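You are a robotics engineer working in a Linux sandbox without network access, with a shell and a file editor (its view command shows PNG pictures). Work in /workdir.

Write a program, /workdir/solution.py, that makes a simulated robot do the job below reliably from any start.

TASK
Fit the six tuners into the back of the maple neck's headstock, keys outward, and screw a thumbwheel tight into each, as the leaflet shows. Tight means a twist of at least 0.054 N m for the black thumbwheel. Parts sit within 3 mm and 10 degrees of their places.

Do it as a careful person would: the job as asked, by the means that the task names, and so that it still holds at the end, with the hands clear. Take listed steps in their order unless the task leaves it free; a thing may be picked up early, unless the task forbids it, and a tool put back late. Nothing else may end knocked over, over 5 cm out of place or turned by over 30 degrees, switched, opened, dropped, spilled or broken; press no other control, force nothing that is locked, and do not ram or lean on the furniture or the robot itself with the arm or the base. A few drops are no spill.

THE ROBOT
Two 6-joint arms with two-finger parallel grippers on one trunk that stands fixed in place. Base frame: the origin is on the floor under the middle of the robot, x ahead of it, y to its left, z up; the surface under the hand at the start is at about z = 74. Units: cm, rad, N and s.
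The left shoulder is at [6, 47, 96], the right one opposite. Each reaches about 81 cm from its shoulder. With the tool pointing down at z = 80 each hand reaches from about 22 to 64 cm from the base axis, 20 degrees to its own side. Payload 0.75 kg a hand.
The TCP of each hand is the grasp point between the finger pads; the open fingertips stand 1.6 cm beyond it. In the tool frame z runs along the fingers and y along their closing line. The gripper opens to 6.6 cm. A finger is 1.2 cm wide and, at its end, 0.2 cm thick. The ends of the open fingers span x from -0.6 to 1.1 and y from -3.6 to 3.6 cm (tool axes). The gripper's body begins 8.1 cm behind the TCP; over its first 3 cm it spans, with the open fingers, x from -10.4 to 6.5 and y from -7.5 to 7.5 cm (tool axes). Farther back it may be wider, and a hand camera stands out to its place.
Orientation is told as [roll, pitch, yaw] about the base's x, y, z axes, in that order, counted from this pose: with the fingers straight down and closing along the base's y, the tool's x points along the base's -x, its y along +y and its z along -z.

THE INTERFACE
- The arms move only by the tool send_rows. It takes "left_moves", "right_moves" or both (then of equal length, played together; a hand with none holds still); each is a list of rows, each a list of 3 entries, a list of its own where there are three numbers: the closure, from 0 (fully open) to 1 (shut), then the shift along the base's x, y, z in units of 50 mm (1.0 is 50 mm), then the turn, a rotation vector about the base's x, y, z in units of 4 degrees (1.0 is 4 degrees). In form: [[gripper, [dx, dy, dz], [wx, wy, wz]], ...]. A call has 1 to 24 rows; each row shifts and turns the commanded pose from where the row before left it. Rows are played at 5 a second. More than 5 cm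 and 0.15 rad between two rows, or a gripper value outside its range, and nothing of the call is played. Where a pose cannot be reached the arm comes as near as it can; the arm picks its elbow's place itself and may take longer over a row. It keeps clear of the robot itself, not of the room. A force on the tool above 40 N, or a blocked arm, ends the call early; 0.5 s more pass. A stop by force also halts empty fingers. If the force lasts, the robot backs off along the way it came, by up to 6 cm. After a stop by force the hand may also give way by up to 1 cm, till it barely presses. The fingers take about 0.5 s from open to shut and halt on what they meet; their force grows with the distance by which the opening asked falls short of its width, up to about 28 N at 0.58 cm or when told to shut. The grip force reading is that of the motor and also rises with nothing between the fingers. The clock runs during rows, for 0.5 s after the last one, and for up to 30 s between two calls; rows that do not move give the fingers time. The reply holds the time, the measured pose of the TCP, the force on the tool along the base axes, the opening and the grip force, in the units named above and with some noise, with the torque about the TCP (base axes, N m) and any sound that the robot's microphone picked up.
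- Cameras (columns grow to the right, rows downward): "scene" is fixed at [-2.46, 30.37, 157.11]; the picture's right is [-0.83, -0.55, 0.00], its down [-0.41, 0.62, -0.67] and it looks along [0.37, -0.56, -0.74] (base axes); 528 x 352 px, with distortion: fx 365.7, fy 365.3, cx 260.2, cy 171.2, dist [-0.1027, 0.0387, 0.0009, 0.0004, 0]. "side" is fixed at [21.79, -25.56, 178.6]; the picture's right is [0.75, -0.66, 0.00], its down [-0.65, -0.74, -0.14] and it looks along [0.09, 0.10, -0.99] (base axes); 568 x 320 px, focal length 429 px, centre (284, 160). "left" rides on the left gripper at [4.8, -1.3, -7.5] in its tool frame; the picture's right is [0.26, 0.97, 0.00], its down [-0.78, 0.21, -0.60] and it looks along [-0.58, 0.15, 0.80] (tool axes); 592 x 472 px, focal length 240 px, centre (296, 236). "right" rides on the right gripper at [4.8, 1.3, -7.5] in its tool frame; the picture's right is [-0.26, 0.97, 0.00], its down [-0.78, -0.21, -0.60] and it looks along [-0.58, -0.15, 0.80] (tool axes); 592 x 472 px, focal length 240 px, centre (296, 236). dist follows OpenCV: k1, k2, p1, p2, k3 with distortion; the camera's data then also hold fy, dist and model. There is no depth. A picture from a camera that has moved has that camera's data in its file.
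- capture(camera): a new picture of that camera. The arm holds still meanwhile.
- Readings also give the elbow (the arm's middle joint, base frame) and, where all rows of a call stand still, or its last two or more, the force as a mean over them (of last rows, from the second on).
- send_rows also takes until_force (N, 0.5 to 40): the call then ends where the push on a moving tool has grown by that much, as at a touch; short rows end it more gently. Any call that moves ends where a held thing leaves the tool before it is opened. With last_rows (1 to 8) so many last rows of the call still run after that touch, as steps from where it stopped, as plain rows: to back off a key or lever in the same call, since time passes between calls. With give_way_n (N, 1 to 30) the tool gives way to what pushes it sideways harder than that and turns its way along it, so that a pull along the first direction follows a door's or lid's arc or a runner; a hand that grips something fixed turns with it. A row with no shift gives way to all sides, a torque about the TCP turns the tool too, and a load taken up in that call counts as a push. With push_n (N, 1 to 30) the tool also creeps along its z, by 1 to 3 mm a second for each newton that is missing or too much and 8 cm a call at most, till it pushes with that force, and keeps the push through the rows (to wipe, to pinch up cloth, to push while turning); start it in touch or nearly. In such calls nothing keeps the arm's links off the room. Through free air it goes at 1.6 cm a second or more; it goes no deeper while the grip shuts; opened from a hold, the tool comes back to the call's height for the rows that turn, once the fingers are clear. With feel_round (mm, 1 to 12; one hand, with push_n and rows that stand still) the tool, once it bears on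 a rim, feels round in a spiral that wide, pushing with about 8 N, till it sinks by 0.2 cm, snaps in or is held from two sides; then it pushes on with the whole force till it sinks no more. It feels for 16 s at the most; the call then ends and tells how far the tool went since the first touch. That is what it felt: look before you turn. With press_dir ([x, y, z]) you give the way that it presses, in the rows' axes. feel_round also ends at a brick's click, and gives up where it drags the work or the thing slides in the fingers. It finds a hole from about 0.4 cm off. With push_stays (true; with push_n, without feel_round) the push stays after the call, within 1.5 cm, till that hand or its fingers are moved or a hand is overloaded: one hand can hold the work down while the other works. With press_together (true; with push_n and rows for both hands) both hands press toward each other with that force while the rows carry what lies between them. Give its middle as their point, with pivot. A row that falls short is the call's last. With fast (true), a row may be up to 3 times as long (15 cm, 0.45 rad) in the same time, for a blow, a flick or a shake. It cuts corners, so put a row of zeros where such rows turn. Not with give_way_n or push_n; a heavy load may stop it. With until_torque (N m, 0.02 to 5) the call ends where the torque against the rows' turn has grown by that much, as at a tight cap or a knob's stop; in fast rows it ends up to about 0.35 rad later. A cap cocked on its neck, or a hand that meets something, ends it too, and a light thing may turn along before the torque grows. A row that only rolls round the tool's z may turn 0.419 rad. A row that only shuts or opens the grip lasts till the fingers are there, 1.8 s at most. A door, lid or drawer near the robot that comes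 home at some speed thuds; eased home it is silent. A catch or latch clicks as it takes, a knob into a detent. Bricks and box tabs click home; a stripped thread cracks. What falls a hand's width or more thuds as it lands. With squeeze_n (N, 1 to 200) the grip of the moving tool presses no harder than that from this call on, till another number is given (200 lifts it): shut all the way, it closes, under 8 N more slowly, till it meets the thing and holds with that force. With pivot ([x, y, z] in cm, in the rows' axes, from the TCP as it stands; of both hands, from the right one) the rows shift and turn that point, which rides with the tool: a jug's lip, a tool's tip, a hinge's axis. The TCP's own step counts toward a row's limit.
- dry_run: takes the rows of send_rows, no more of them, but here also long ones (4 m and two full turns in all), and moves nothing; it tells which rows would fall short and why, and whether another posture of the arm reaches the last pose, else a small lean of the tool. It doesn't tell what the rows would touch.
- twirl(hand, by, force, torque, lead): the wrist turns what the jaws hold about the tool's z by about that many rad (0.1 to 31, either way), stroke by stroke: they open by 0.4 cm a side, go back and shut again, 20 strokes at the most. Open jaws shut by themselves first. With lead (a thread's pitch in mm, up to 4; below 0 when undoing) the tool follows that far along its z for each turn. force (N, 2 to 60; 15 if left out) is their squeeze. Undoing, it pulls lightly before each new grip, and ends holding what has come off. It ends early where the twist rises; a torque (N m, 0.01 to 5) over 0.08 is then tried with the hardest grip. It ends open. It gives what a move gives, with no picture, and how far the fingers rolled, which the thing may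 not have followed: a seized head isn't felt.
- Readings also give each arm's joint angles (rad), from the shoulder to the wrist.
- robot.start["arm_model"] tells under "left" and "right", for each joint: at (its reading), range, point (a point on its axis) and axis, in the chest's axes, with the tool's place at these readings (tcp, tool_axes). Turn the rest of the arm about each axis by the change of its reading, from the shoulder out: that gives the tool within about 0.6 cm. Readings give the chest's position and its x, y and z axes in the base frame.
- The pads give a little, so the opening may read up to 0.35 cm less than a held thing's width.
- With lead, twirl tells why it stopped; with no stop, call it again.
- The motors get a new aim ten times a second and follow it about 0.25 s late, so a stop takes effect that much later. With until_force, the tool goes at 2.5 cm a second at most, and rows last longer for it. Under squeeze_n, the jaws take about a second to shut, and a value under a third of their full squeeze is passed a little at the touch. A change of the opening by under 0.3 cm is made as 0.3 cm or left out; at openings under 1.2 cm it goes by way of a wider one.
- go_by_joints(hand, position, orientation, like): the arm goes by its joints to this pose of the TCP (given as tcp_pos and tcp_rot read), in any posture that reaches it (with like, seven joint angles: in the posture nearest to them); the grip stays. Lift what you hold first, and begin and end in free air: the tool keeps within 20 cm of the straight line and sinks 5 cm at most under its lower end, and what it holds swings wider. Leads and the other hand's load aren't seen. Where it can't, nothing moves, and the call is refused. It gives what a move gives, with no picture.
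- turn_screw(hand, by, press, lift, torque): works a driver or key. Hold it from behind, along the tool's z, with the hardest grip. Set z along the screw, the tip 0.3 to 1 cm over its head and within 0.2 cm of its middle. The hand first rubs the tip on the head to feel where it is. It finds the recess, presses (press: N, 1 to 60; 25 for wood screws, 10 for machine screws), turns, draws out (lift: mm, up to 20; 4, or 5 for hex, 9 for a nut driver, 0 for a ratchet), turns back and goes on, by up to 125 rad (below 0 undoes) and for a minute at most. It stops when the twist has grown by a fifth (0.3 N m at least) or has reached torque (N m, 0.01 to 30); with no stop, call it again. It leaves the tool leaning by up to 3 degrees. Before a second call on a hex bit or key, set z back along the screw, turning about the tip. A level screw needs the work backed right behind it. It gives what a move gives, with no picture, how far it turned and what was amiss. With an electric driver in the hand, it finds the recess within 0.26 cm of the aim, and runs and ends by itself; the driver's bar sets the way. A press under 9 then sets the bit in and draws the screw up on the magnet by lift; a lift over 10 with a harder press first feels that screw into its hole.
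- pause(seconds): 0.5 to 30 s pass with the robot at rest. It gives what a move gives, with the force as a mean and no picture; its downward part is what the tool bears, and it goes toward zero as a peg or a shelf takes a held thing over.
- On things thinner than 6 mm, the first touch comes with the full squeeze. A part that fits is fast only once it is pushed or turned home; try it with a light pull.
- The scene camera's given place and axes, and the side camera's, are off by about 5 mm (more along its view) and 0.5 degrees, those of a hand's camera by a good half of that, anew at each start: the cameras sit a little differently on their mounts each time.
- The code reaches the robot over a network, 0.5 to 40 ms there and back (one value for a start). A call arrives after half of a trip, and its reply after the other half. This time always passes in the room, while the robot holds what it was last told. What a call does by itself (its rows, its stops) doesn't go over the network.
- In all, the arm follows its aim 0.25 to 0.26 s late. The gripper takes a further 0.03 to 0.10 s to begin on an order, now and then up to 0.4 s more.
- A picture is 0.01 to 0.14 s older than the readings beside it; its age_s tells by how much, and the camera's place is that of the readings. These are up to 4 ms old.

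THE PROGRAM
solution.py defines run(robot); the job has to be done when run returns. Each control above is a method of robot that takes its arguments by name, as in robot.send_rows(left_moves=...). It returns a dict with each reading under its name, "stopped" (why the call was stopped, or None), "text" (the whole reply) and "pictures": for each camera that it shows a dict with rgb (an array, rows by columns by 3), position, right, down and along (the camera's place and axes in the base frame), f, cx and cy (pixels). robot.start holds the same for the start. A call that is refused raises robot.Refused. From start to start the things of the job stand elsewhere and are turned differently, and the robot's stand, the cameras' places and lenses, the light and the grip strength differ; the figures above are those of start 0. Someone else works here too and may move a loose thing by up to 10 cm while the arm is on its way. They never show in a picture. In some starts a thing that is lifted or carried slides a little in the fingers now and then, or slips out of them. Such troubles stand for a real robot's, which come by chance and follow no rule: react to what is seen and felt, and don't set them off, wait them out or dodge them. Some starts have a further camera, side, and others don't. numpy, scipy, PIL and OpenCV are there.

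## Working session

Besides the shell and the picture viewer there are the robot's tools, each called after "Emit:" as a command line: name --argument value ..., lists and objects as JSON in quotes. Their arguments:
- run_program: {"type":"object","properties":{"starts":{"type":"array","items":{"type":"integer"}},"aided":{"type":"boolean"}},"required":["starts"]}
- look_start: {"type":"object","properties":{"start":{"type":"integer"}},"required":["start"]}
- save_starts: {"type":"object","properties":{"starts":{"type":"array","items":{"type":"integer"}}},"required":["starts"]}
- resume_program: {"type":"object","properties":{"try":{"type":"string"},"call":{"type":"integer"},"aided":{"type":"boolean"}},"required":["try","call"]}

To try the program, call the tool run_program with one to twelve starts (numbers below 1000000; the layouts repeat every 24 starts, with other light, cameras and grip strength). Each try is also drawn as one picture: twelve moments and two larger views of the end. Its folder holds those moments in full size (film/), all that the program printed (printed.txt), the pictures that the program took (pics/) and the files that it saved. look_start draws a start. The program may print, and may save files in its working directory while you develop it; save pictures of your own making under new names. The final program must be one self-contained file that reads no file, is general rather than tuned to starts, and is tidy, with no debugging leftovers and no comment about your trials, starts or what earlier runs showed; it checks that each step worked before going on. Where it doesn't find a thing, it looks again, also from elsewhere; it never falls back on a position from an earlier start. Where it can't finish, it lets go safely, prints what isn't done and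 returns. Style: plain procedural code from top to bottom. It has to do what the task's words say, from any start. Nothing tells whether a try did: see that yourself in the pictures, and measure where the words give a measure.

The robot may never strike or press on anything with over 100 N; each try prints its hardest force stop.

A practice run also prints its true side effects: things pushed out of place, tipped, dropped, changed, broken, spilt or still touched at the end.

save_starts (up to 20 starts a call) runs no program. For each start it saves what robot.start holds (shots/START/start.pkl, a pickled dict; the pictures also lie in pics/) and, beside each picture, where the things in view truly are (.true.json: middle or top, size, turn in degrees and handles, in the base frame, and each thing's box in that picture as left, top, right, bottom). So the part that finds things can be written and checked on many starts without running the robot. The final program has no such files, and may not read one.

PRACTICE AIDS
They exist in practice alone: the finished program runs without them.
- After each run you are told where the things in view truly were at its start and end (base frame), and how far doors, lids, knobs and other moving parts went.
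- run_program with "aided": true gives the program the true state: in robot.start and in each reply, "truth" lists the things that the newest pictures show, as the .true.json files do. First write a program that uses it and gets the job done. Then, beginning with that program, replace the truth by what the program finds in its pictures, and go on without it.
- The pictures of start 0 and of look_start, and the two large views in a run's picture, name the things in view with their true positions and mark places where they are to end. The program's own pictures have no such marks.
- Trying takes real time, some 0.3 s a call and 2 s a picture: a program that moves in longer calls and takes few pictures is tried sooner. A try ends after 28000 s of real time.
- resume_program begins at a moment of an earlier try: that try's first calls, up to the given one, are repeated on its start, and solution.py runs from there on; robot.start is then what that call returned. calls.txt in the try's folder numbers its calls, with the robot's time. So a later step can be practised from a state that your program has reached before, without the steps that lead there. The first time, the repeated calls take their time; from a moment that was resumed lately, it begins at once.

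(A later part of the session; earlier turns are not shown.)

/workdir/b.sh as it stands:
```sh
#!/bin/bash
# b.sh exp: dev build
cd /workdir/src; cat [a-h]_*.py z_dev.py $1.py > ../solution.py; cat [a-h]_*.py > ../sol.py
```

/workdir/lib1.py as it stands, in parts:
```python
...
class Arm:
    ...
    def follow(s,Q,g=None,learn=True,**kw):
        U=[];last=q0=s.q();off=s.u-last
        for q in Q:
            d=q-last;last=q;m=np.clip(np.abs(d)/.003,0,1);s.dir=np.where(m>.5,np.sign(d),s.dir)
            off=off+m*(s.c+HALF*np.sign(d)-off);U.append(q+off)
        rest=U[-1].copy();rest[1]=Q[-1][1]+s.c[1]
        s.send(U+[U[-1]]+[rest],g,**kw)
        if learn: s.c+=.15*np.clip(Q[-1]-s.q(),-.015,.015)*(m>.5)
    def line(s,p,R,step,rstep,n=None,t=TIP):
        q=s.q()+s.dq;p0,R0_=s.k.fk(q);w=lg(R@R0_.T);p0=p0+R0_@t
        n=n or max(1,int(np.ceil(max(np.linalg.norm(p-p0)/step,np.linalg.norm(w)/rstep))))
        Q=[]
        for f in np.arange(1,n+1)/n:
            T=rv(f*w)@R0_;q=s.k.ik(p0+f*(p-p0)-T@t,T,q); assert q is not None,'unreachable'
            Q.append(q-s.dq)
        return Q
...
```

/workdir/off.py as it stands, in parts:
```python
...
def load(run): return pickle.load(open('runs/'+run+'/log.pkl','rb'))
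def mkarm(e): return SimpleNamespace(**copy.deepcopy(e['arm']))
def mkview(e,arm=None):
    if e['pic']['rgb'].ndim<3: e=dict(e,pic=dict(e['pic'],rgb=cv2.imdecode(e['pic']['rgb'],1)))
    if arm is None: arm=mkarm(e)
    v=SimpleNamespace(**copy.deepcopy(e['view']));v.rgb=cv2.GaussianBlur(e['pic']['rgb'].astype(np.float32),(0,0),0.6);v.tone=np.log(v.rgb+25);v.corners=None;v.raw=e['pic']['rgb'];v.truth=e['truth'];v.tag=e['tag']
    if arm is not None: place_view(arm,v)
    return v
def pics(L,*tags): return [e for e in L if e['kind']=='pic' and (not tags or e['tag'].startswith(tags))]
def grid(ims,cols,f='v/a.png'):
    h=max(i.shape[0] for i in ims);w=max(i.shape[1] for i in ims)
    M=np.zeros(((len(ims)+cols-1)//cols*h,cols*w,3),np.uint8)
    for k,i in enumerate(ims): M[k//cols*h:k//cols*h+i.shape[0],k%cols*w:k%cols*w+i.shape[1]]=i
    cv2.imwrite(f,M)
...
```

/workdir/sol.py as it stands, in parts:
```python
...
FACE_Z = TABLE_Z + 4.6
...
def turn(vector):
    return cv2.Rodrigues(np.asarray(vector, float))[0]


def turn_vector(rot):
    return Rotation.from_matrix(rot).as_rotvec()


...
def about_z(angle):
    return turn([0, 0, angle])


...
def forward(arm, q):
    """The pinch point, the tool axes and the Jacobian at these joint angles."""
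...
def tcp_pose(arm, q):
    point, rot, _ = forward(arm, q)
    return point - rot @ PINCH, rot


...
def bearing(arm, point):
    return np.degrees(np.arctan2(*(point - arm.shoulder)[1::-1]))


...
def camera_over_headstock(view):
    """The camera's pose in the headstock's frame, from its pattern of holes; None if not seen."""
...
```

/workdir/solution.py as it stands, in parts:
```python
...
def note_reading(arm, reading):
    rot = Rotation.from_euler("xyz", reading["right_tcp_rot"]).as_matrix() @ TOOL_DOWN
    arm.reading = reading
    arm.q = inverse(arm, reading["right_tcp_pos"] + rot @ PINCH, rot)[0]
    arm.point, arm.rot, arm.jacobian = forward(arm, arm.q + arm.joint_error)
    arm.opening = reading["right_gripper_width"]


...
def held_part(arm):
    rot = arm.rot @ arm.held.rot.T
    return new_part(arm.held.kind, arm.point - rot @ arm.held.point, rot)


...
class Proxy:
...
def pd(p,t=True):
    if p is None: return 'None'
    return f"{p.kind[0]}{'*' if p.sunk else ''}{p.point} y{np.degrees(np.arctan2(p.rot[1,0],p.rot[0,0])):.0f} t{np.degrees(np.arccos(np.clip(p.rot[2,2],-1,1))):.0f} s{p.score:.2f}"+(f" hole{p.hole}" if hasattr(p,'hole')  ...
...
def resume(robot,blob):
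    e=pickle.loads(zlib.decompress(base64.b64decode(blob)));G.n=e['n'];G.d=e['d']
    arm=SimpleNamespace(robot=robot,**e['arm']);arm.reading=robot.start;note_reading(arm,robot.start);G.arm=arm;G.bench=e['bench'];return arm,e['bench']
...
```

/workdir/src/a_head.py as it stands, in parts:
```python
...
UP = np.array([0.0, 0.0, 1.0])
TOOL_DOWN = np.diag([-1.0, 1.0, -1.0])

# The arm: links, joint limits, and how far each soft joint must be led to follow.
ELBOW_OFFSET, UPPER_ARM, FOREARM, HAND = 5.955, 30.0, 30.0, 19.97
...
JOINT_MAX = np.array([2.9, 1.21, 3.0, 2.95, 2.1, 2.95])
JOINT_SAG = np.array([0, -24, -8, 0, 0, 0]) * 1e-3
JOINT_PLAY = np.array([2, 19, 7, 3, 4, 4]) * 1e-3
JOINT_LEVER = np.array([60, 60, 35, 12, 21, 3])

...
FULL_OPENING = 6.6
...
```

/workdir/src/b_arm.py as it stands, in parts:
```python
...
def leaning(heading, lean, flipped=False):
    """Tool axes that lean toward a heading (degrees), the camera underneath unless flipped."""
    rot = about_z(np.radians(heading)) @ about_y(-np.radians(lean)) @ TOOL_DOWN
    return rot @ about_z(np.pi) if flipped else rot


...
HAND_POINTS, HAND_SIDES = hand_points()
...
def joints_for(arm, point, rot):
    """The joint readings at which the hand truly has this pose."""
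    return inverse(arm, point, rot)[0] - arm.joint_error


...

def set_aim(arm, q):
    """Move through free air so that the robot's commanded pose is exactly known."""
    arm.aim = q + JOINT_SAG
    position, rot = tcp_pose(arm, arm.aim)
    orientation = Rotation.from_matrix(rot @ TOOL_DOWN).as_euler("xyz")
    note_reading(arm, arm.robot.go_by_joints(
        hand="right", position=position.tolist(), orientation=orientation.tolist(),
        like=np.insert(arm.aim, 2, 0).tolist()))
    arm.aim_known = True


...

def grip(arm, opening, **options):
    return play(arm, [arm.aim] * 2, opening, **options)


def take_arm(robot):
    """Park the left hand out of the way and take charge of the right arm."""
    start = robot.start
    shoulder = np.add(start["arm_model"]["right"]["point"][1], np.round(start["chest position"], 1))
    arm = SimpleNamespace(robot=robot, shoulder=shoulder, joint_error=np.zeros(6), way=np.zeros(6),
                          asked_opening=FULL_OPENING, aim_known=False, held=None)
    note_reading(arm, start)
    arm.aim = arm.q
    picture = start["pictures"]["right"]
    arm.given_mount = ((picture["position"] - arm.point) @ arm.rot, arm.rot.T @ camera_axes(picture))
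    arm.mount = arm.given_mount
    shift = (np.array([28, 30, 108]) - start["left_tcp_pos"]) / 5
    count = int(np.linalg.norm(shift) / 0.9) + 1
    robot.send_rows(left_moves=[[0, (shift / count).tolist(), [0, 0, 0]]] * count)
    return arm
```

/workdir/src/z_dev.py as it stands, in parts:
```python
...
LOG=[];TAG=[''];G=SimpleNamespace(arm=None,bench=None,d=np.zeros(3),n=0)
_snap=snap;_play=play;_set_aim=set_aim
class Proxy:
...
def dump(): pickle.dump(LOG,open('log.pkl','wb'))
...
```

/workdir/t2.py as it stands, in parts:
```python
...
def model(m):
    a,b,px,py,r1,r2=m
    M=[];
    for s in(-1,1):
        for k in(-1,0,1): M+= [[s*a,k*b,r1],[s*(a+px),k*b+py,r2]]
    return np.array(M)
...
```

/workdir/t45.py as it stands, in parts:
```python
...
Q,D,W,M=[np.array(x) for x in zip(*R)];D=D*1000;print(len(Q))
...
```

```bash
cd /workdir; cat > t46.py <<'E'
from off import *
ims=[]
for run in sys.argv[1:]:
    D=pickle.load(open(f'runs/{run}/id.pkl','rb'))
    for k in range(3):
        d=[x for x in D if x[0][0]==k];A=np.array([x[2] for x in d]);Q=np.array([x[3] for x in d]);a0=A[0]
        for j in range(6):
            im=np.full((200,220,3),255,np.uint8);st=[1,4,2,1.5,1.5,1.5][j]*10
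            a=(A[:,j]-a0[j])*1000;q=(Q[:,j]-Q[0,j])*1000
            P=np.c_[110+a/st*100,100-q/st*100].astype(np.int32)
            cv2.line(im,(10,200),(210,0),(200,200,200));cv2.polylines(im,[P],False,(255,0,0))
            for p,x in zip(P,d): cv2.circle(im,tuple(int(u) for u in p),2,(0,0,255) if x[0][1]=='p' else (0,0,0),-1)
            cv2.putText(im,f"j{j} +-{st} l0={(A[0,j]-Q[0,j])*1000:.0f}",(3,14),0,.45,(0,0,0));cv2.rectangle(im,(0,0),(219,199),(0,0,0));ims.append(im)
grid(ims,6)
E
python3 t46.py 024_start4 024_start12
```

```text
(no output)
```

View /workdir/v/a.png

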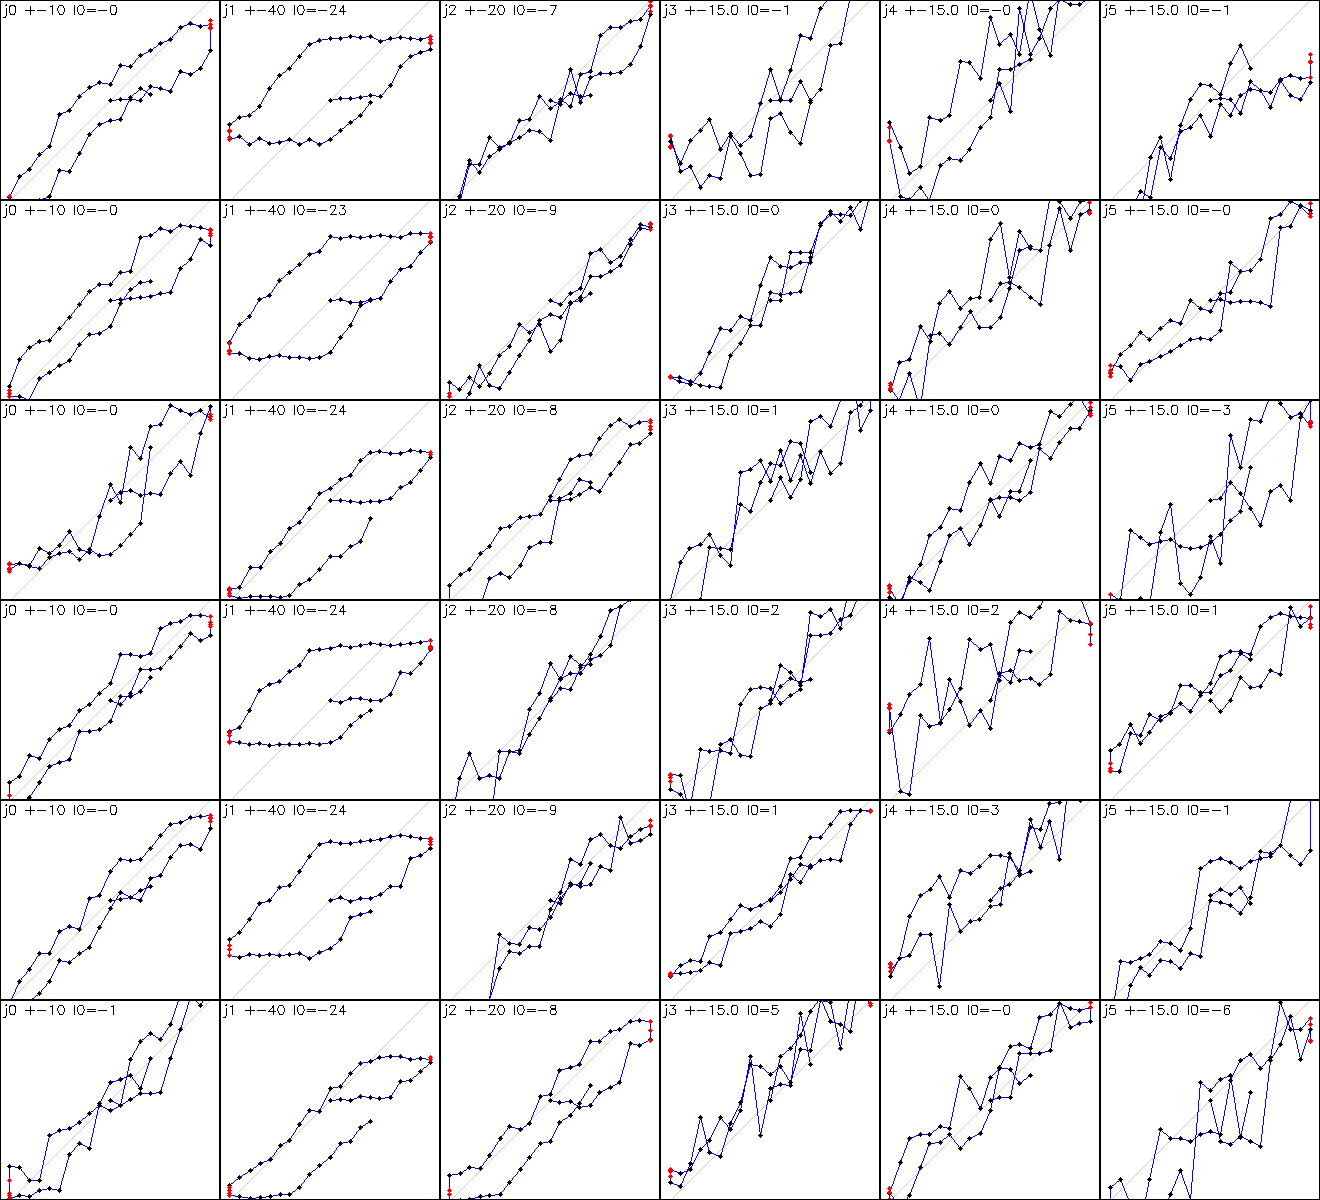

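```bash
cd /workdir; cat > t47.py <<'E'
from off import *
arm=mkarm(load('023_start4')[0]);np.set_printoptions(precision=1)
for run in sys.argv[1:]:
    D=pickle.load(open(f'runs/{run}/id.pkl','rb'))
    d=[x for x in D if x[0][0]==0]
    for a,b in list(zip(d,d[1:]))[8:40]:
        pa,ra=tcp_pose(arm,a[3]);pb,rb=tcp_pose(arm,b[3]);ca,sa=tcp_pose(arm,a[2]);cb,sb=tcp_pose(arm,b[2])
        print(b[0][1],'dq',(b[3]-a[3])*1000,'dp',(pb-pa)*10,(cb-ca)*10,'dr',turn_vector(rb@ra.T)*1000,b[4])
E
python3 t47.py 024_start12; head -c 1500 runs/024_start12/calls.txt; python3 - <<'E'
import pickle
s=pickle.load(open('/workdir/shots/0/start.pkl','rb'));print({k:v for k,v in s.items() if k.startswith('right')})
E
```

```text
9 dq [-0.7  3.8  0.3  4.2 -0.2 -2.8] dp [-0.3 -0.1 -2.6] [-1.3  0.  -3.6] dr [-0.6  4.7  0.6] [-2.3, -1.5, 2.4]
10 dq [ 0.5  5.6 -0.2  1.1 -0.4  1.4] dp [-0.5  0.2 -3.5] [-1.3  0.  -3.6] dr [-1.8  5.  -0.9] [1.7, 1.7, 4.5]
p dq [ 1.1  1.   4.  -0.7  0.1  1.5] dp [-1.2 -0.2 -2.2] [0. 0. 0.] dr [-3.1  3.9  0. ] [1.6, 1.1, 4.2]
p dq [-0.2 -0.3  3.4  1.7 -3.  -3.1] dp [-0.3 -0.1 -0.8] [0. 0. 0.] dr [-0.  0.  2.] [0.6, -0.8, 3.2]
p dq [ 0.3  0.9 -0.3 -0.2  1.4  0.5] dp [-0.3  0.  -0.6] [0. 0. 0.] dr [-1.3  1.6 -0. ] [-1.0, 0.0, 2.8]
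p dq [ 0.6  2.4 -2.  -0.5  1.7  0.9] dp [-0.2  0.3 -0.9] [0. 0. 0.] dr [-1.3  1.6 -0. ] [-0.8, -1.0, 3.7]
9 dq [ 0.  -0.7 -1.1 -0.   4.8  0.1] dp [-0.4 -0.3  0.4] [ 1.3 -0.   3.6] dr [-1.9  2.3 -0. ] [-14.1, -12.3, -1.6]
8 dq [ 0.  -0.5 -4.2 -0.1  1.7  0.1] dp [0.6 0.5 1.8] [ 1.3 -0.   3.6] dr [ 1.9 -2.3  0. ] [-13.3, -10.1, -1.3]
7 dq [-0.5 -0.6 -1.6 -7.4 -0.7  0.6] dp [ 1.3 -0.7  1.1] [ 1.3 -0.1  3.6] dr [-3.4 -6.6  0.8] [-10.9, -8.6, -0.7]
6 dq [-0.2 -0.2 -7.7  2.8 -0.2 -0.6] dp [1.3 1.4 3.2] [ 1.3 -0.1  3.6] dr [ 7.  -4.6 -0.4] [-11.1, -8.2, -1.8]
5 dq [-0.5  0.5 -2.1 -1.  -3.3 -1.5] dp [1.1 0.3 0.9] [ 1.2 -0.1  3.6] dr [ 1.9 -4.9  0.9] [1.9, 2.0, -0.8]
4 dq [-2.5  0.3 -0.8  0.6 -1.4 -4.2] dp [ 1.3 -0.9  0.3] [ 1.2 -0.1  3.6] dr [-0.  -2.6  0.9] [6.6, 5.7, 0.2]
3 dq [ -0.3  -0.9  -2.7 -11.5   0.6   0.5] dp [ 1.6 -1.   1.6] [ 1.2 -0.1  3.6] dr [-6.5 -9.3  2. ] [-7.5, -5.6, -4.2]
2 dq [ 0.2 -0.5  0.  -0.8 -1.5 -0.1] dp [0.2 0.2 0.5] [ 1.2 -0.1  3.6] dr [ 0.6 -2.1  0.5] [-4.6, -2.6, -5.1]
1 dq [-0.1  0.7 -1.  -1.3 -8.7 -0.7] dp [1.4 0.9 0.9] [ 1.2 -0.1  3.6] dr [ 4.5 -8.   0.9] [12.7, 12.6, -1.7]
0 dq [-2.8 -1.3 -4.   2.3  5.3 -4.1] dp [ 1.1 -1.1  1.9] [ 1.2 -0.2  3.6] dr [ 0.  0. -0.] [-3.3, -2.9, -5.8]
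-1 dq [-1.  -0.4 -3.9  0.2 -0.7 -1.7] dp [1.2 0.2 1.9] [ 1.1 -0.2  3.7] dr [ 2.6 -4.4  0.4] [-0.9, 0.3, -6.3]
-2 dq [-1.2 -0.4 -3.2 -0.3  1.6 -2.4] dp [ 0.9 -0.3  1.4] [ 1.1 -0.2  3.7] dr [ 0.  -2.6  0.9] [-1.9, -0.3, -6.3]
-3 dq [-0.6 -5.8 -3.8 -2.2 -7.4  1.3] dp [2.3 1.  6.2] [ 1.1 -0.2  3.7] dr [  9.7 -14.   -1.1] [17.3, 14.9, -1.2]
-4 dq [-1.5 -2.4  0.4 -7.4 -3.1 -1.5] dp [ 1.7 -1.2  1.8] [ 1.1 -0.2  3.7] dr [-3.  -9.1  1.3] [16.7, 13.3, -1.1]
-5 dq [-0.3 -4.1  0.   0.4 -2.  -0.5] dp [0.5 0.2 2.9] [ 1.1 -0.2  3.7] dr [ 3.9 -4.6  0. ] [10.5, 9.5, -3.3]
-6 dq [ -1.   -1.2 -16.4  -0.1  12.6  -2.5] dp [1.7 0.5 6.1] [ 1.1 -0.3  3.7] dr [ 2.  -4.8  0.8] [13.6, 11.5, -2.3]
-7 dq [-1.9 -2.6  2.4  0.3 -6.9 -1.6] dp [ 1.3 -0.5  1.5] [ 1.  -0.3  3.7] dr [ 4.  -5.8 -0.6] [10.9, 9.3, -4.2]
-8 dq [ 0.3 -7.7 -1.  -8.8 -1.5  2.8] dp [ 1.2 -0.3  5.7] [ 1.  -0.3  3.7] dr [  1.1 -12.3  -0.4] [16.6, 13.6, -1.8]
-9 dq [-2.1 -6.7  0.8  2.1 -3.1 -3. ] dp [ 1.1 -0.5  4.5] [ 1.  -0.3  3.7] dr [ 5.9 -6.8 -0. ] [15.4, 13.6, -1.3]
-10 dq [-0.7 -1.8  2.4  0.6 -2.6 -0.9] dp [ 0.2 -0.3  0.5] [ 1.  -0.3  3.7] dr [ 1.3 -1.5 -0. ] [8.1, 7.6, -4.0]
p dq [-1.3 -0.3 -4.5  1.2  3.8 -1.9] dp [ 0.7 -0.3  1.6] [0. 0. 0.] dr [ 0.7 -0.8  0. ] [5.9, 5.6, -5.0]
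p dq [-0.5 -1.5 -0.9  0.5  0.4 -0.8] dp [ 0.3 -0.1  1.3] [0. 0. 0.] dr [ 1.3 -1.5  0. ] [6.8, 5.9, -4.0]
p dq [-0.3 -2.7  2.5  0.3 -3.8 -0.3] dp [ 0.2 -0.   1.2] [0. 0. 0.] dr [ 2.6 -3.  -0. ] [6.4, 6.8, -3.5]
p dq [-0.1  0.3 -3.6  0.1  3.3 -0.2] dp [0.2 0.1 0.9] [0. 0. 0.] dr [ 0. -0.  0.] [6.1, 5.8, -3.5]
-9 dq [ -0.1  -0.4  12.9  -0.1 -12.5   0.1] dp [-0.5 -0.5 -3.6] [-1.   0.3 -3.7] dr [ 0. -0. -0.] [18.0, 15.2, 0.0]
-8 dq [ 0.8 -0.6  4.9 -6.9 -0.4  5.6] dp [-0.5 -0.9 -1.6] [-1.   0.3 -3.7] dr [-5.   0.9 -2.4] [5.3, 3.1, -3.6]
1 1.9 s send_rows
2 2.7 s go_by_joints
3 5.6 s send_rows
4 6.4 s go_by_joints
5 7.2 s send_rows
6 7.9 s send_rows
7 8.6 s send_rows
8 9.5 s send_rows
9 10.2 s send_rows
10 10.9 s send_rows
11 11.6 s send_rows
12 12.4 s send_rows
13 13.1 s send_rows
14 13.8 s send_rows
15 16.3 s pause
16 18.9 s pause
17 21.4 s pause
18 23.9 s pause
19 24.6 s send_rows
20 25.3 s send_rows
21 26.1 s send_rows
22 26.8 s send_rows
23 27.5 s send_rows
24 28.3 s send_rows
25 29.0 s send_rows
26 29.7 s send_rows
27 30.4 s send_rows
28 31.2 s send_rows
29 31.9 s send_rows
30 32.6 s send_rows
31 33.3 s send_rows
32 34.1 s send_rows
33 34.8 s send_rows
34 35.7 s send_rows
35 36.5 s send_rows
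36 37.3 s send_rows
37 38.0 s send_rows
38 38.7 s send_rows
39 41.2 s pause
40 43.8 s pause
41 46.3 s pause
42 48.8 s pause
43 49.5 s send_rows
44 50.3 s send_rows
45 51.0 s send_rows
46 51.7 s send_rows
47 52.4 s send_rows
48 53.2 s send_rows
49 53.9 s send_rows
50 54.6 s send_rows
51 55.3 s send_rows
52 56.2 s send_rows
53 57.0 s send_rows
54 57.7 s send_rows
55 58.4 s send_rows
56 59.1 s send_rows
57 61.1 s send_rows
58 61.8 s go_by_joints
59 62.5 s send_rows
60 63.3 s send_rows
61 64.0 s send_rows
62 64.7 s send_rows
63 65.4 s send_rows
64 66.2 s send_rows
65 66.9 s send_rows
66 67.6 s send_rows
67 68.3 s send_rows
68 69.1 s send_rows
69 71.6 s pause
70 74.1 s pause
71 76.6 s pause
72 79.2 s pause
73 79.9 s send_rows
74 80.6 s send_rows
75 81.3 s send_rows
76 82.2 s send_rows
77 82.9 s send_rows
78 83.6 s send_r{'right_tcp_pos': [44.51, -38.0, 104.02], 'right_tcp_rot': [-0.002, 0.011, 0.002], 'right_contact_force': [0.4, -0.4, 0.7], 'right_moment': [0.02, 0.05, 0.0], 'right_gripper_width': 6.61, 'right_grip_force': 0.1, 'right_joint angles': [0.23, 0.129, 0.0, 1.475, 0.0, 1.55, 0.227], 'right_elbow': [15.5, -44.82, 125.0]}
```

```bash
cd /workdir; cat > rs.py <<'E'
# rs.py run call exp : dev build that resumes from a mark or any logged call
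import sys,pickle,zlib,base64,os,sol
L=pickle.load(open(f'runs/{sys.argv[1]}/log.pkl','rb'));M=[e for e in L if e['kind']=='mark'];n=int(sys.argv[2])
e=[e for e in M if e['n']==n]
if e: e=e[0]
else:
    print([e['n'] for e in M])
    e=dict(n=n,arm=[e for e in L if e['n']==n][-1]['arm'],bench=[e for e in L if e['n']<=n and e.get('bench')][-1]['bench'],d=M[0]['d'])
os.system(f'./b.sh {sys.argv[3]}')
open('solution.py','a').write('\nBLOB=%r\n'%base64.b64encode(zlib.compress(pickle.dumps(e))))
E
cat > src/x6.py <<'E'
def run(robot):
    robot=Proxy(robot);arm,bench=resume(robot,BLOB)
    print(pd(held_part(arm)))
    r=robot.send_rows(right_moves=[[1,[0,0,0],[0,0,0]]]*10,push_n=4,feel_round=3,press_dir=[0,0,-1]);note_reading(arm,r)
    print(r['text'][-900:]);print(pd(held_part(arm)))
    print([t for t in robot.truth if 'neck' in t['name']][0]['centre'])
E
python3 rs.py 023_start4 72 x6; grep -n "lower" runs/023_start*/printed.txt | cut -c1-170
```

```text
[42, 81, 87, 126, 173, 197, 221, 245, 269, 293, 317, 341, 365, 389, 413, 437, 461, 485, 509, 533, 557, 581, 605, 629, 653, 677, 701, 725, 749, 773, 797, 821, 845, 869, 893, 917, 941, 965, 989, 1013, 1037, 1037]
runs/023_start0/printed.txt:21:[68 102s c0] lower: 0.07 off[-0.    0.07  0.08] t[ 43.25 -52.83  75.48] y-45 t91 s0.00 |true[-0.18  0.08  0.05] y-39 t90
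runs/023_start12/printed.txt:21:[73 106s c0] lower: 0.10 off[ 0.13 -0.03  0.07] t[56.2  -8.55 78.67] y-87 t6 s0.00 |true[-0.2   0.12 -0.09] y-89 t9
runs/023_start12/printed.txt:29:[109 155s c0] lower: 0.91 off[0.16 0.05 0.89] t[56.23 -4.46 79.49] y-89 t2 s0.00 |true[-0.02  0.1  -0.04] y-89 t3
runs/023_start12/printed.txt:38:[150 212s c0] lower: 0.02 off[-0.01  0.07 -0.01] t[ 41.86 -46.45  76.55] y-83 t11 s0.00 |true[-0.24 -0.31  0.33] y-93 t14
runs/023_start12/printed.txt:62:[222 321s c0] lower: -0.03 off[-0.04  0.03 -0.03] t[56.03 -0.48 78.57] y-93 t2 s0.00 |true[-0.04  0.04  0.09] y-93 t2
runs/023_start12/printed.txt:308:[724 1143s c0] lower: 0.77 off[0.33 0.22 0.31] t[ 41.9  -49.32  75.72] y-78 t96 s0.00 |true[-0.26  0.1   0.23] y-91 t96
runs/023_start12/printed.txt:371:[1032 1632s c0] lower: 0.00 off[ 0.04 -0.08 -0.01] t[ 32.81 -43.74  75.4 ] y43 t87 s0.00 |true[-0.24  0.38  0.13] y38 t87
runs/023_start12/printed.txt:397:[1058 1669s c0] lower: 0.14 off[0.08 0.02 0.12] t[ 32.85 -43.65  75.52] y36 t88 s0.00 |true[-0.27  0.4   0.07] y31 t89
runs/023_start12/printed.txt:424:[1086 1720s c0] lower: 0.10 off[-0.04 -0.05  0.07] t[ 32.73 -43.71  75.48] y41 t87 s0.00 |true[-0.26  0.45  0.03] y31 t89
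runs/023_start4/printed.txt:21:[72 105s c0] lower: 0.94 off[ 0.21 -0.01  0.92] t[57.38 -9.84 79.52] y-88 t4 s0.00 |true[ 0.13  0.03 -0.01] y-88 t4
runs/023_start4/printed.txt:31:[117 160s c0] lower: 2.61 off[0.11 0.16 2.6 ] t[57.28 -9.66 81.2 ] y-89 t2 s0.00 |true[-0.17  0.1  -0.04] y-90 t8
runs/023_start4/printed.txt:39:[164 220s c0] lower: 0.95 off[0.04 0.1  0.93] t[57.22 -1.73 79.53] y-88 t2 s0.00 |true[ 0.21  0.03 -0.08] y-88 t3
```

Emit:
resume_program --try "023_start4" --call 72 --aided true

```text
start 4: the program ran to its end; ended at 113 s after 1 calls; force stops 0; side effects: new neck is still touched; neck tuner1 is still touched; picture: runs/025_start4/film.png
truly, at the start (base frame, cm): treble side tuner middle [43.1, 3.8, 76.6], turned -88.0 degrees; treble side tuner middle [43.4, -1.7, 76.6], turned -88.0 degrees; treble side tuner middle [43.6, -7.2, 76.6], turned -88.0 degrees; bass side tuner middle [35.8, 3.5, 76.6], turned -88.0 degrees; bass side tuner middle [36.0, -2.0, 76.6], turned -88.0 degrees; bass side tuner middle [36.3, -7.5, 76.6], turned -88.0 degrees; black thumbwheel middle [29.0, -26.9, 74.8], turned -49.0 degrees; black thumbwheel middle [34.0, -29.1, 75.6], turned -123.0 degrees; black thumbwheel middle [46.0, -42.0, 74.8], turned 51.0 degrees; black thumbwheel middle [32.7, -40.8, 74.8], turned -32.0 degrees; black thumbwheel middle [30.6, -15.2, 74.8], turned 65.0 degrees; black thumbwheel middle [47.1, -31.1, 74.8], turned -91.0 degrees; tuner block middle [39.7, -2.0, 75.6], turned -88.0 degrees; thumbwheel block middle [38.3, -27.0, 74.8], turned -90.0 degrees; maple guitar neck middle [54.3, -29.2, 77.6], turned -90.0 degrees; red tape gun middle [45.7, 19.4, 76.9], turned 2.0 degrees
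truly, at the end (base frame, cm): treble side tuner middle [43.2, 3.6, 76.6], turned -88.0 degrees; treble side tuner middle [58.3, -8.5, 78.2], turned -88.0 degrees; treble side tuner middle [43.6, -7.4, 76.6], turned -88.0 degrees; bass side tuner middle [35.9, 3.4, 76.6], turned -88.0 degrees; bass side tuner middle [36.0, -2.1, 76.6], turned -88.0 degrees; bass side tuner middle [36.2, -7.6, 76.6], turned -88.0 degrees; black thumbwheel middle [29.0, -26.9, 74.8], turned -49.0 degrees; black thumbwheel middle [34.0, -29.1, 75.6], turned -123.0 degrees; black thumbwheel middle [32.7, -40.8, 74.8], turned -32.0 degrees; black thumbwheel middle [30.6, -15.2, 74.8], turned 65.0 degrees; black thumbwheel middle [47.1, -31.1, 74.8], turned -91.0 degrees; tuner leaflet middle [72.8, -17.7, 87.3], turned -95.0 degrees; tuner block middle [39.7, -2.2, 75.6], turned -88.0 degrees; maple guitar neck middle [54.2, -29.3, 77.6], turned -90.0 degrees; thumbwheel block middle [38.3, -27.0, 74.8], turned -90.0 degrees; red tape gun middle [45.7, 19.4, 76.9], turned 2.0 degrees
truly, parts that move: brown carton right bottom flap turns from 90 (shut) to 0 (open) degrees: -0 at the start, -0 to -0 on the way, -0 at the end; brown carton back bottom flap turns from 90 (shut) to 0 (open) degrees: 0 at the start, 0 to 0 on the way, 0 at the end
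t[57.38 -9.85 79.52] y-88 t4 s0.00 |true[ 0.13  0.05 -0.02] y-88 t4
: [0.46, -0.44, 0.03]
left_moment: [0.09, 0.08, -0.02]
left_gripper_width: 6.6
left_grip_force: 0.2
left_joint angles: [0.658, -0.253, 0.0, 1.749, 0.005, 1.651, 0.656]
left_elbow: [4.59, 48.12, 126.49]
right_tcp_pos: [56.88, -9.84, 80.58]
right_tcp_rot: [0.211, -0.545, -0.134]
right_contact_force: [-1.0, -0.1, 2.8]
right_mean force: [3.28, 1.76, 8.14]
right_moment: [-0.1, 0.0, 0.03]
right_gripper_width: 2.22
right_grip_force: 28.5
right_joint angles: [0.705, 0.85, 0.0, 1.21, -0.436, 0.593, 1.084]
right_elbow: [26.1, -29.8, 111.29]
right joints allow a turn about the tool's z of: [1.92, -4.014]
the right tool went since the first touch: [-0.35, -0.04, -0.82]
chest position: [-0.01, 0.02, 95.99]
chest axes: [[1.0, 0.0, 0.0002], [0.0, 1.0, 0.0], [-0.0002, 0.0, 1.0]]
stopped in row 10 (right hand): it sank and bears again, or is held from two sides; the commanded pose is now the measured one
t[57.03 -9.85 78.7 ] y-87 t5 s0.00 |true[-0.02  0.02 -0.02] y-88 t5
[54.2, -29.3, 77.6]
```

```bash
cd /workdir; cat > t48.py <<'E'
from off import *
np.set_printoptions(precision=1)
for run in sys.argv[1:]:
    D=pickle.load(open(f'runs/{run}/id.pkl','rb'))
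    for k in range(3):
        d=[x for x in D if x[0][0]==k and x[0][1]!='p'];A=np.array([x[2] for x in d])*1000;Q=np.array([x[3] for x in d])*1000;L=A-Q
        up=np.r_[8:11,42:45];dn=np.r_[24:31]
        q=Q[0]/1000;h=30.6*np.sin(q[1]+.196)+30*np.sin(q[1]+q[2])
        print(run,k,'h',round(h),'centre',(L[up].mean(0)+L[dn].mean(0))/2,'play',(L[up].mean(0)-L[dn].mean(0))/2,'sd',L[dn].std(0))
E
python3 t48.py 024_start4 024_start12; python3 t45.py
```

```text
024_start4 0 h 54 centre [  1.  -29.6  -4.5  -2.5  -3.4   4. ] play [ 2.8 22.7  2.8  3.3  1.9  0.6] sd [1.  1.8 2.  2.9 3.5 2.7]
024_start4 1 h 52 centre [  0.1 -28.   -6.2  -0.3  -1.6  -2. ] play [ 2.5 21.6  2.2  1.   2.5  2.2] sd [0.6 1.7 2.1 1.5 2.2 1.1]
024_start4 2 h 27 centre [  0.6 -12.8  -7.4  -1.1   0.1   0.4] play [ 2.3 14.1  3.8 -0.3  1.7  1.4] sd [1.  1.5 0.7 3.  2.2 4. ]
024_start12 0 h 54 centre [ -0.  -28.   -6.2   2.   -2.9  -2.2] play [ 2.  24.1 -4.2 -0.3  5.4  2.8] sd [0.4 1.9 4.9 2.3 4.6 1.7]
024_start12 1 h 52 centre [  0.5 -27.7  -4.6  -0.   -2.    1.6] play [ 1.8 20.9 -0.4  1.8  2.9  3.1] sd [0.7 1.4 2.1 0.8 3.  2.6]
024_start12 2 h 27 centre [ -1.9 -13.1  -5.7   2.9  -1.5  -2.8] play [ 0.4 13.5  4.4  0.1  2.6  1.5] sd [1.4 2.2 1.4 2.5 1.7 4.1]
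534
0 [-1.05  2.08] 3.5 | [-1.05  2.08] 3.5 4.1
1 [ -6.32 -22.22  -3.02  -2.51   3.31] 4.7 | [  0.27 -18.1  -13.76  -4.41  -1.97   7.04   0.49   1.22] 4.3 8.5
1 [ 5.9  -0.63  2.71] 5.0 | [ 3.83 -0.61 -6.74  0.21] 4.4 8.5
2 [-2.18 -3.22 -0.22  3.21] 7.1 | [-16.47  11.77  -1.32  20.35 -18.08   0.58] 7.1 7.8
3 [0.83 8.98 1.92] 6.1 | [0.81 9.   1.92 0.11] 6.1 7.2
4 [-0.5  -2.8   0.63] 5.3 | [-0.31 -3.94  0.96 -2.04] 5.3 5.4
5 [-1.52  2.28] 7.0 | [-1.52  2.28] 7.0 7.3
```

```bash
cd /workdir; cat > t49.py <<'E'
from off import *
import os
# collect headstock sightings
out={}
for run in ('018_start0','018_start2','018_start4','018_start12','018_start15','018_start19','020_start1','023_start0','023_start4','023_start12'):
    L=load(run);P=[e for e in pics(L) if e.get('n',0)<130][:45];arm=mkarm(P[-1]);S=[]
    for e in P:
        v=mkview(e,arm);s=camera_over_headstock(v)
        if s: S.append((v.q,e['arm']['way'],s,e['tag'],e['arm']['held'] is not None))
    out[run]=(arm,S);print(run,len(S),[s[3][:4] for s in S],flush=True)
pickle.dump(out,open('sight.pkl','wb'))
E
python3 t49.py
```

```text
Traceback (most recent call last):
  File "/workdir/t49.py", line 9, in <module>
    if s: S.append((v.q,e['arm']['way'],s,e['tag'],e['arm']['held'] is not None))
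                                                   ~~~~~~~~^^^^^^^^
KeyError: 'held'
```

```bash
cd /workdir; sed -i "s/e\['arm'\]\['held'\] is not None/e['arm'].get('held') is not None/" t49.py; python3 t49.py
```

```text
018_start0 11 ['find', 'head', 'head', 'head', 'head', 'head', 'head', 'head', 'surv', 'surv', 'tune']
018_start2 7 ['head', 'head', 'head', 'head', 'head', 'head', 'head']
018_start4 8 ['find', 'head', 'head', 'head', 'head', 'head', 'surv', 'tune']
018_start12 8 ['find', 'head', 'head', 'head', 'head', 'head', 'surv', 'surv']
018_start15 10 ['find', 'head', 'head', 'head', 'head', 'head', 'head', 'head', 'surv', 'tune']
018_start19 9 ['find', 'head', 'head', 'head', 'head', 'head', 'head', 'surv', 'tune']
020_start1 10 ['find', 'find', 'find', 'find', 'find', 'find', 'find', 'find', 'surv', 'surv']
023_start0 10 ['find', 'find', 'find', 'find', 'find', 'find', 'find', 'find', 'surv', 'surv']
023_start4 8 ['find', 'find', 'find', 'find', 'find', 'find', 'find', 'surv']
023_start12 11 ['find', 'find', 'find', 'find', 'find', 'find', 'find', 'find', 'surv', 'surv', 'insp']
```

```bash
cd /workdir; cat > t50.py <<'E'
from off import *
np.set_printoptions(precision=2)
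D=pickle.load(open('sight.pkl','rb'))
def torques(arm,q):
    p,R,J=forward(arm,q)
    # gravity torque of hand about each joint, hand's mass centre 10 cm behind the pinch
    c=p+R@[0,0,-12];return np.array([ (J[:3,j]+np.cross(J[3:,j],c-p))@[0,0,-1] for j in range(6)])
def fit(arm,S,model):
    mount,axes=arm.finger_mount
    F=[np.array(model(arm,q,w)) for q,w,*_ in S];n=len(F[0])
    def res(x):
        e=[]
        for (q,w,(pos,rot),*_),f in zip(S,F):
            point,tool,_=forward(arm,q+x[:6]+(x[15:]@f if n else 0));tool=tool@turn(x[6:9])
            e.append(np.r_[(point+tool@(mount+x[9:12])-np.r_[x[12:14],FACE_Z]-about_z(x[14])@pos)/.05,turn_vector(tool@axes@(about_z(x[14])@rot).T)/.003])
        return np.array(e)
    def mis(x): return np.r_[x[:6]/.05,x[6:9]/.005,x[9:12]/.03,x[14]/.01,x[15:]/.02,res(x).ravel()]
    g=np.r_[np.zeros(12),55,-5,0,np.zeros(n)];r=least_squares(mis,g,loss='soft_l1',f_scale=2)
    return r.x,res(r.x),r.cost
I=np.eye(6)
M={'none':lambda a,q,w:[],
 'way':lambda a,q,w:[I[j]*w[j] for j in range(6)],
 'tq':lambda a,q,w:[I[j]*torques(a,q)[j]/(20 if j<3 else 9) for j in (1,2,3,4)],
 'sg':lambda a,q,w:[I[j]*np.tanh(torques(a,q)[j]/1) for j in (3,4)],
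 'sc':lambda a,q,w:[I[j]*q[j] for j in range(6)]}
for run,(arm,S) in D.items():
    print(run,len(S))
    for k,m in M.items():
        x,e,c=fit(arm,S,m);print('   ',k,f'{c:.0f}',f'{e[:,:3].std()*.5:.2f}mm {e[:,3:].std()*3:.1f}mrad',(x[15:]*1000).round(), (x[:6]*1000).round() if k=='none' else '')
E
python3 t50.py
```

```text
018_start0 11
    none 5 0.21mm 0.6mrad [] [  5.   4.  -5.  -9.  12. -33.]
    way 5 0.19mm 0.6mrad [-0. -0. -0.  0. -0.  0.] 
    tq 5 0.20mm 0.5mrad [-1.  2.  1.  0.] 
    sg 5 0.21mm 0.6mrad [1. 0.] 
    sc 5 0.19mm 0.5mrad [-2. -2. -0.  0. -0.  1.] 
018_start2 7
    none 9 0.44mm 1.0mrad [] [ -8.  10. -20.  26.   1.  27.]
    way 8 0.41mm 1.0mrad [-0. -0. -1. -1. -0.  1.] 
    tq 7 0.38mm 0.8mrad [-5. -0.  7.  6.] 
    sg 7 0.41mm 0.9mrad [ 4. 11.] 
    sc 6 0.38mm 0.8mrad [ 2. -4. -2. -3. -1.  2.] 
018_start4 8
    none 10 0.35mm 0.9mrad [] [ 22.   7.  -3. -86.  14. -17.]
    way 8 0.30mm 0.9mrad [ 1.  0. -1. -1.  0. -0.] 
    tq 10 0.35mm 0.9mrad [-1.  0.  1.  0.] 
    sg 10 0.35mm 0.9mrad [0. 0.] 
    sc 10 0.35mm 0.9mrad [-1. -1.  0. -1.  0.  0.] 
018_start12 8
    none 5 0.21mm 0.8mrad [] [-18.   7. -11.  57.  52. -56.]
    way 5 0.18mm 1.0mrad [ 0.  0. -0. -0. -0.  0.] 
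    tq 5 0.20mm 0.9mrad [-0. -3.  2.  0.] 
    sg 5 0.21mm 0.8mrad [ 1. -0.] 
    sc 5 0.18mm 0.9mrad [-0. -2. -3. -3.  0. -1.] 
018_start15 10
    none 7 0.24mm 1.0mrad [] [  5.   6.  -7. -17. -27.  12.]
    way 6 0.22mm 0.9mrad [-0. -0. -1. -1. -0.  1.] 
    tq 6 0.23mm 1.0mrad [0. 3. 5. 1.] 
    sg 6 0.22mm 1.0mrad [2. 1.] 
    sc 6 0.23mm 0.9mrad [ 0. -2. -2. -3. -1.  1.] 
018_start19 9
    none 3 0.19mm 0.5mrad [] [ -6.   0.   0.  21. -12. -11.]
    way 3 0.16mm 0.5mrad [ 0. -0. -0. -0. -0.  0.] 
    tq 3 0.18mm 0.5mrad [-1.  3.  2. -0.] 
    sg 3 0.19mm 0.4mrad [1. 0.] 
    sc 3 0.18mm 0.5mrad [-0. -2. -0. -1.  0.  0.] 
020_start1 10
    none 4 0.16mm 0.5mrad [] [-6.  3. -5. 20.  1. 76.]
    way 3 0.15mm 0.5mrad [ 0. -0. -0. -0.  0.  0.] 
    tq 3 0.14mm 0.6mrad [-0. -3.  1.  2.] 
    sg 3 0.15mm 0.6mrad [1. 2.] 
    sc 3 0.15mm 0.5mrad [ 1.  1.  1. -1.  1. -1.] 
023_start0 10
    none 6 0.23mm 0.7mrad [] [  4.   5.  -6.  -9.  12. -33.]
    way 5 0.20mm 0.7mrad [-0. -0. -0. -1. -0. -0.] 
    tq 6 0.23mm 0.7mrad [-1. -0.  0.  1.] 
    sg 6 0.23mm 0.7mrad [1. 1.] 
    sc 4 0.20mm 0.6mrad [-4. -1.  1.  2.  0.  1.] 
023_start4 8
    none 10 0.33mm 1.1mrad [] [ 20.   7.  -3. -86.  14. -19.]
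    way 8 0.29mm 1.1mrad [ 1. -0. -0. -0.  0.  0.] 
    tq 9 0.30mm 1.2mrad [-2. -4.  1. -3.] 
    sg 9 0.31mm 1.2mrad [ 0. -3.] 
    sc 9 0.31mm 1.1mrad [-0. -2. -0. -1.  0. -0.] 
023_start12 11
    none 10 0.29mm 1.1mrad [] [-18.   7. -11.  57.  53. -56.]
    way 9 0.28mm 1.1mrad [-0. -0. -0.  0. -0.  0.] 
    tq 9 0.26mm 1.1mrad [-3.  7.  2. -2.] 
    sg 10 0.29mm 1.1mrad [0. 0.] 
    sc 8 0.24mm 1.1mrad [-2. -5. -3. -3. -1. -1.] 
```

```bash
cd /workdir; cp -r src src_v1; python3 - <<'E'
import re
p='src/a_head.py';s=open(p).read()
s=s.replace('''# The arm: links, joint limits, and how far each soft joint must be led to follow.''','''# The arm: links, joint limits, and the lever from each joint to the fingertips.''')
s=s.replace('''JOINT_SAG = np.array([0, -24, -8, 0, 0, 0]) * 1e-3
JOINT_PLAY = np.array([2, 19, 7, 3, 4, 4]) * 1e-3
''','')
open(p,'w').write(s)
p='src/b_arm.py';s=open(p).read()
a=s.index('def set_aim');b=s.index('def grip(')
new='''def softness(q):
    """Where each joint's aim lies from the joint at rest, and how far from there it starts to follow."""
    out = ELBOW_OFFSET * np.cos(q[1]) + UPPER_ARM * np.sin(q[1]) + FOREARM * np.sin(q[1] + q[2])
    return np.array([0, 2 - 0.56 * out, -6, 0, -1.5, 0]) / 1000, np.array([2.2, 5 + 0.32 * out, 3, 2, 2.5, 2.5]) / 1000


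def reset_aim(arm):
    """Set the robot's commanded pose afresh, since rows only ever shift it. For free air only."""
    aim = arm.q + softness(arm.q)[0]
    position, rot = tcp_pose(arm, aim)
    orientation = Rotation.from_matrix(rot @ TOOL_DOWN).as_euler("xyz")
    try:
        note_reading(arm, arm.robot.go_by_joints(hand="right", position=position.tolist(), orientation=orientation.tolist(),
                                                 like=np.insert(aim, 2, 0).tolist()))
    except arm.robot.Refused:
        return
    arm.aim, arm.way, arm.doubt = aim, np.zeros(6), 0


def play(arm, aims, opening=None, **options):
    """Send joint aims as rows, with one opening or one for each. False if the robot stopped."""
    if opening is None:
        opening = arm.asked_opening
    position, rot = tcp_pose(arm, arm.aim)
    rows = []
    for aim, width in zip(aims, np.broadcast_to(opening, len(aims))):
        next_position, next_rot = tcp_pose(arm, aim)
        shift, spin = next_position - position, turn_vector(next_rot @ rot.T)
        count = int(max(np.linalg.norm(shift) / 4.9, np.linalg.norm(spin) / 0.147)) + 1
        row = [float(1 - width / FULL_OPENING), (shift / count / 5).tolist(),
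               (spin / count / np.radians(4)).tolist()]
        rows += [row] * count
        position, rot = next_position, next_rot
    arm.aim, arm.asked_opening = np.array(aims[-1]), width
    for first in range(0, len(rows), 24):
        note_reading(arm, arm.robot.send_rows(right_moves=rows[first:first + 24], **options))
        arm.doubt += 0.025
        if arm.reading["stopped"] or "commanded pose" in arm.reading["text"]:
            arm.aim, arm.way, arm.doubt = arm.q, np.zeros(6), 1
            return False
    return True


def led(arm, path):
    """Aims that take up each joint's friction, lead it along a path, and then ease the shoulder."""
    aims, last, lead = [], arm.q, arm.aim - arm.q
    for q in path:
        sag, play_ = softness(q)
        moving = np.clip(np.abs(q - last) / 0.002, 0, 1)
        arm.way = np.where(moving > 0.5, np.sign(q - last), arm.way)
        before, lead = lead, lead + moving * (sag + play_ * np.sign(q - last) - lead)
        aims += [last + lead] * int(abs(lead[1] - before[1]) > 0.01 > abs(q[1] - last[1]) / 4) + [q + lead]
        last = q
    eased = aims[-1].copy()
    eased[1] = last[1] + sag[1]
    return aims + [aims[-1], eased]


def straight(arm, point, rot, step):
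    spin = turn_vector(rot @ arm.rot.T)
    count = int(max(np.linalg.norm(point - arm.point) / step, np.linalg.norm(spin) / 0.12)) + 1
    return [joints_for(arm, arm.point + share * (point - arm.point), turn(share * spin) @ arm.rot)
            for share in np.arange(1, count + 1) / count]


def glide(arm, point, rot=None, step=0.5):
    """A short straight move."""
    return play(arm, led(arm, straight(arm, point, arm.rot if rot is None else rot, step)))


def travel(arm, point, rot, opening=None):
    """Go to a pose by way of the free air above the parts."""
    floor = FACE_Z + (3.8 if arm.held is None else 7)
    if arm.doubt >= 1:
        if arm.point[2] < floor - 0.5:
            glide(arm, np.r_[arm.point[:2], floor + 0.5], step=1.5)
        reset_aim(arm)
    begin, end = (np.r_[p[:2], max(p[2], floor)] for p in (arm.point, point))
    path = straight(arm, begin, arm.rot, 1.5) if begin[2] > arm.point[2] else []
    kept = len(path)
    first, last = joints_for(arm, begin, arm.rot), joints_for(arm, end, rot)
    count = int(np.max(np.abs(last - first) / [0.07, 0.08, 0.14, 0.2, 0.13, 0.2])) + 2
    for share in np.arange(1, count + 1) / count:
        q = first + share * (last - first)
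        here, axes, _ = forward(arm, q + arm.joint_error)
        dip = max(floor - here[2], FACE_Z + 3 - here[2] - (HAND_POINTS @ axes[2]).min(), 0)
        path.append(q - [0, dip / 45 * (share < 1), 0, 0, 0, 0])
    count = int(np.ceil((end[2] - point[2]) / 1.5))
    path += [joints_for(arm, end + (point - end) * (k + 1) / count, rot) for k in range(count)]
    aims = led(arm, path)
    return play(arm, aims, [arm.asked_opening if k <= kept or opening is None else opening for k in range(len(aims))])


def nudge(arm, point, rot):
    """A fine step. The shoulder has the most friction, so it rests where the others can do the work."""
    weight = np.array([1, 1, 1, 3, 3, 3])
    jacobian = arm.jacobian * weight[:, None] * [1, 0, 1, 1, 1, 1]
    error = np.r_[point - arm.point, turn_vector(rot @ arm.rot.T)] * weight
    step = np.linalg.solve(jacobian.T @ jacobian + 0.3 * np.eye(6), jacobian.T @ error)
    if np.linalg.norm(error - jacobian @ step) > 0.08:
        return glide(arm, point, rot)
    sag, play_ = softness(arm.q)
    way = np.sign(step) * (np.abs(step) * JOINT_LEVER > 0.02)
    lead = arm.aim - arm.q + play_ * (way - arm.way) * np.abs(way) * 0.75
    lead[1] = arm.aim[1] - arm.q[1]
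    arm.way = np.where(way == 0, arm.way, way)
    return play(arm, [arm.q + lead + 0.9 * step * np.abs(way)] * 2)


def settle(arm, point, rot, across=0.08, upright=0.15, tries=6):
    """Nudge until the hand is within these distances of a place. False if the robot stopped."""
    for _ in range(tries):
        error = point - arm.point
        if np.linalg.norm(error[:2]) < across and abs(error[2]) < upright:
            break
        if not nudge(arm, point, rot):
            return False
    return True


'''
s=s[:a]+new+s[b:]
s=s.replace("aim_known=False, held=None","doubt=1, held=None")
open(p,'w').write(s)
p='src/z_dev.py';s=open(p).read()
s=s.replace(";_set_aim=set_aim","")
open(p,'w').write(s)
E
cat > src/x7.py <<'E'
def run(robot):
    robot=Proxy(robot);arm=G.arm=take_arm(robot);np.set_printoptions(precision=1)
    def err(p,r): return np.r_[(arm.point-p)*10,np.degrees(np.linalg.norm(turn_vector(r@arm.rot.T)))]
    out=open('o.txt','w')
    for k,(p,l,sw) in enumerate((([57,-5,84],35,-35),([51,-5,84],25,40),([42,-5,84],10,0),([30,-25,84],15,0),([30,-42,84],30,20))):
        p=np.array(p,float);rot=leaning(bearing(arm,p)+sw,l);E=[]
        for rep in range(3):
            travel(arm,p+[0,3,9],leaning(bearing(arm,p),30));travel(arm,p+3*UP,rot);e=[err(p+3*UP,rot)]
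            glide(arm,p+1.2*UP,rot);e.append(err(p+1.2*UP,rot))
            n=G.n;settle(arm,p+1.2*UP,rot,.08,.3);e.append(err(p+1.2*UP,rot));n1=G.n-n
            glide(arm,p,rot);e.append(err(p,rot))
            n=G.n;settle(arm,p,rot);e.append(err(p,rot));n2=G.n-n
            glide(arm,p+2*UP,rot);e.append(err(p+2*UP,rot))
            print(k,n1,n2,*e,file=out)
E
./b.sh x7
```

```text
(no output)
```

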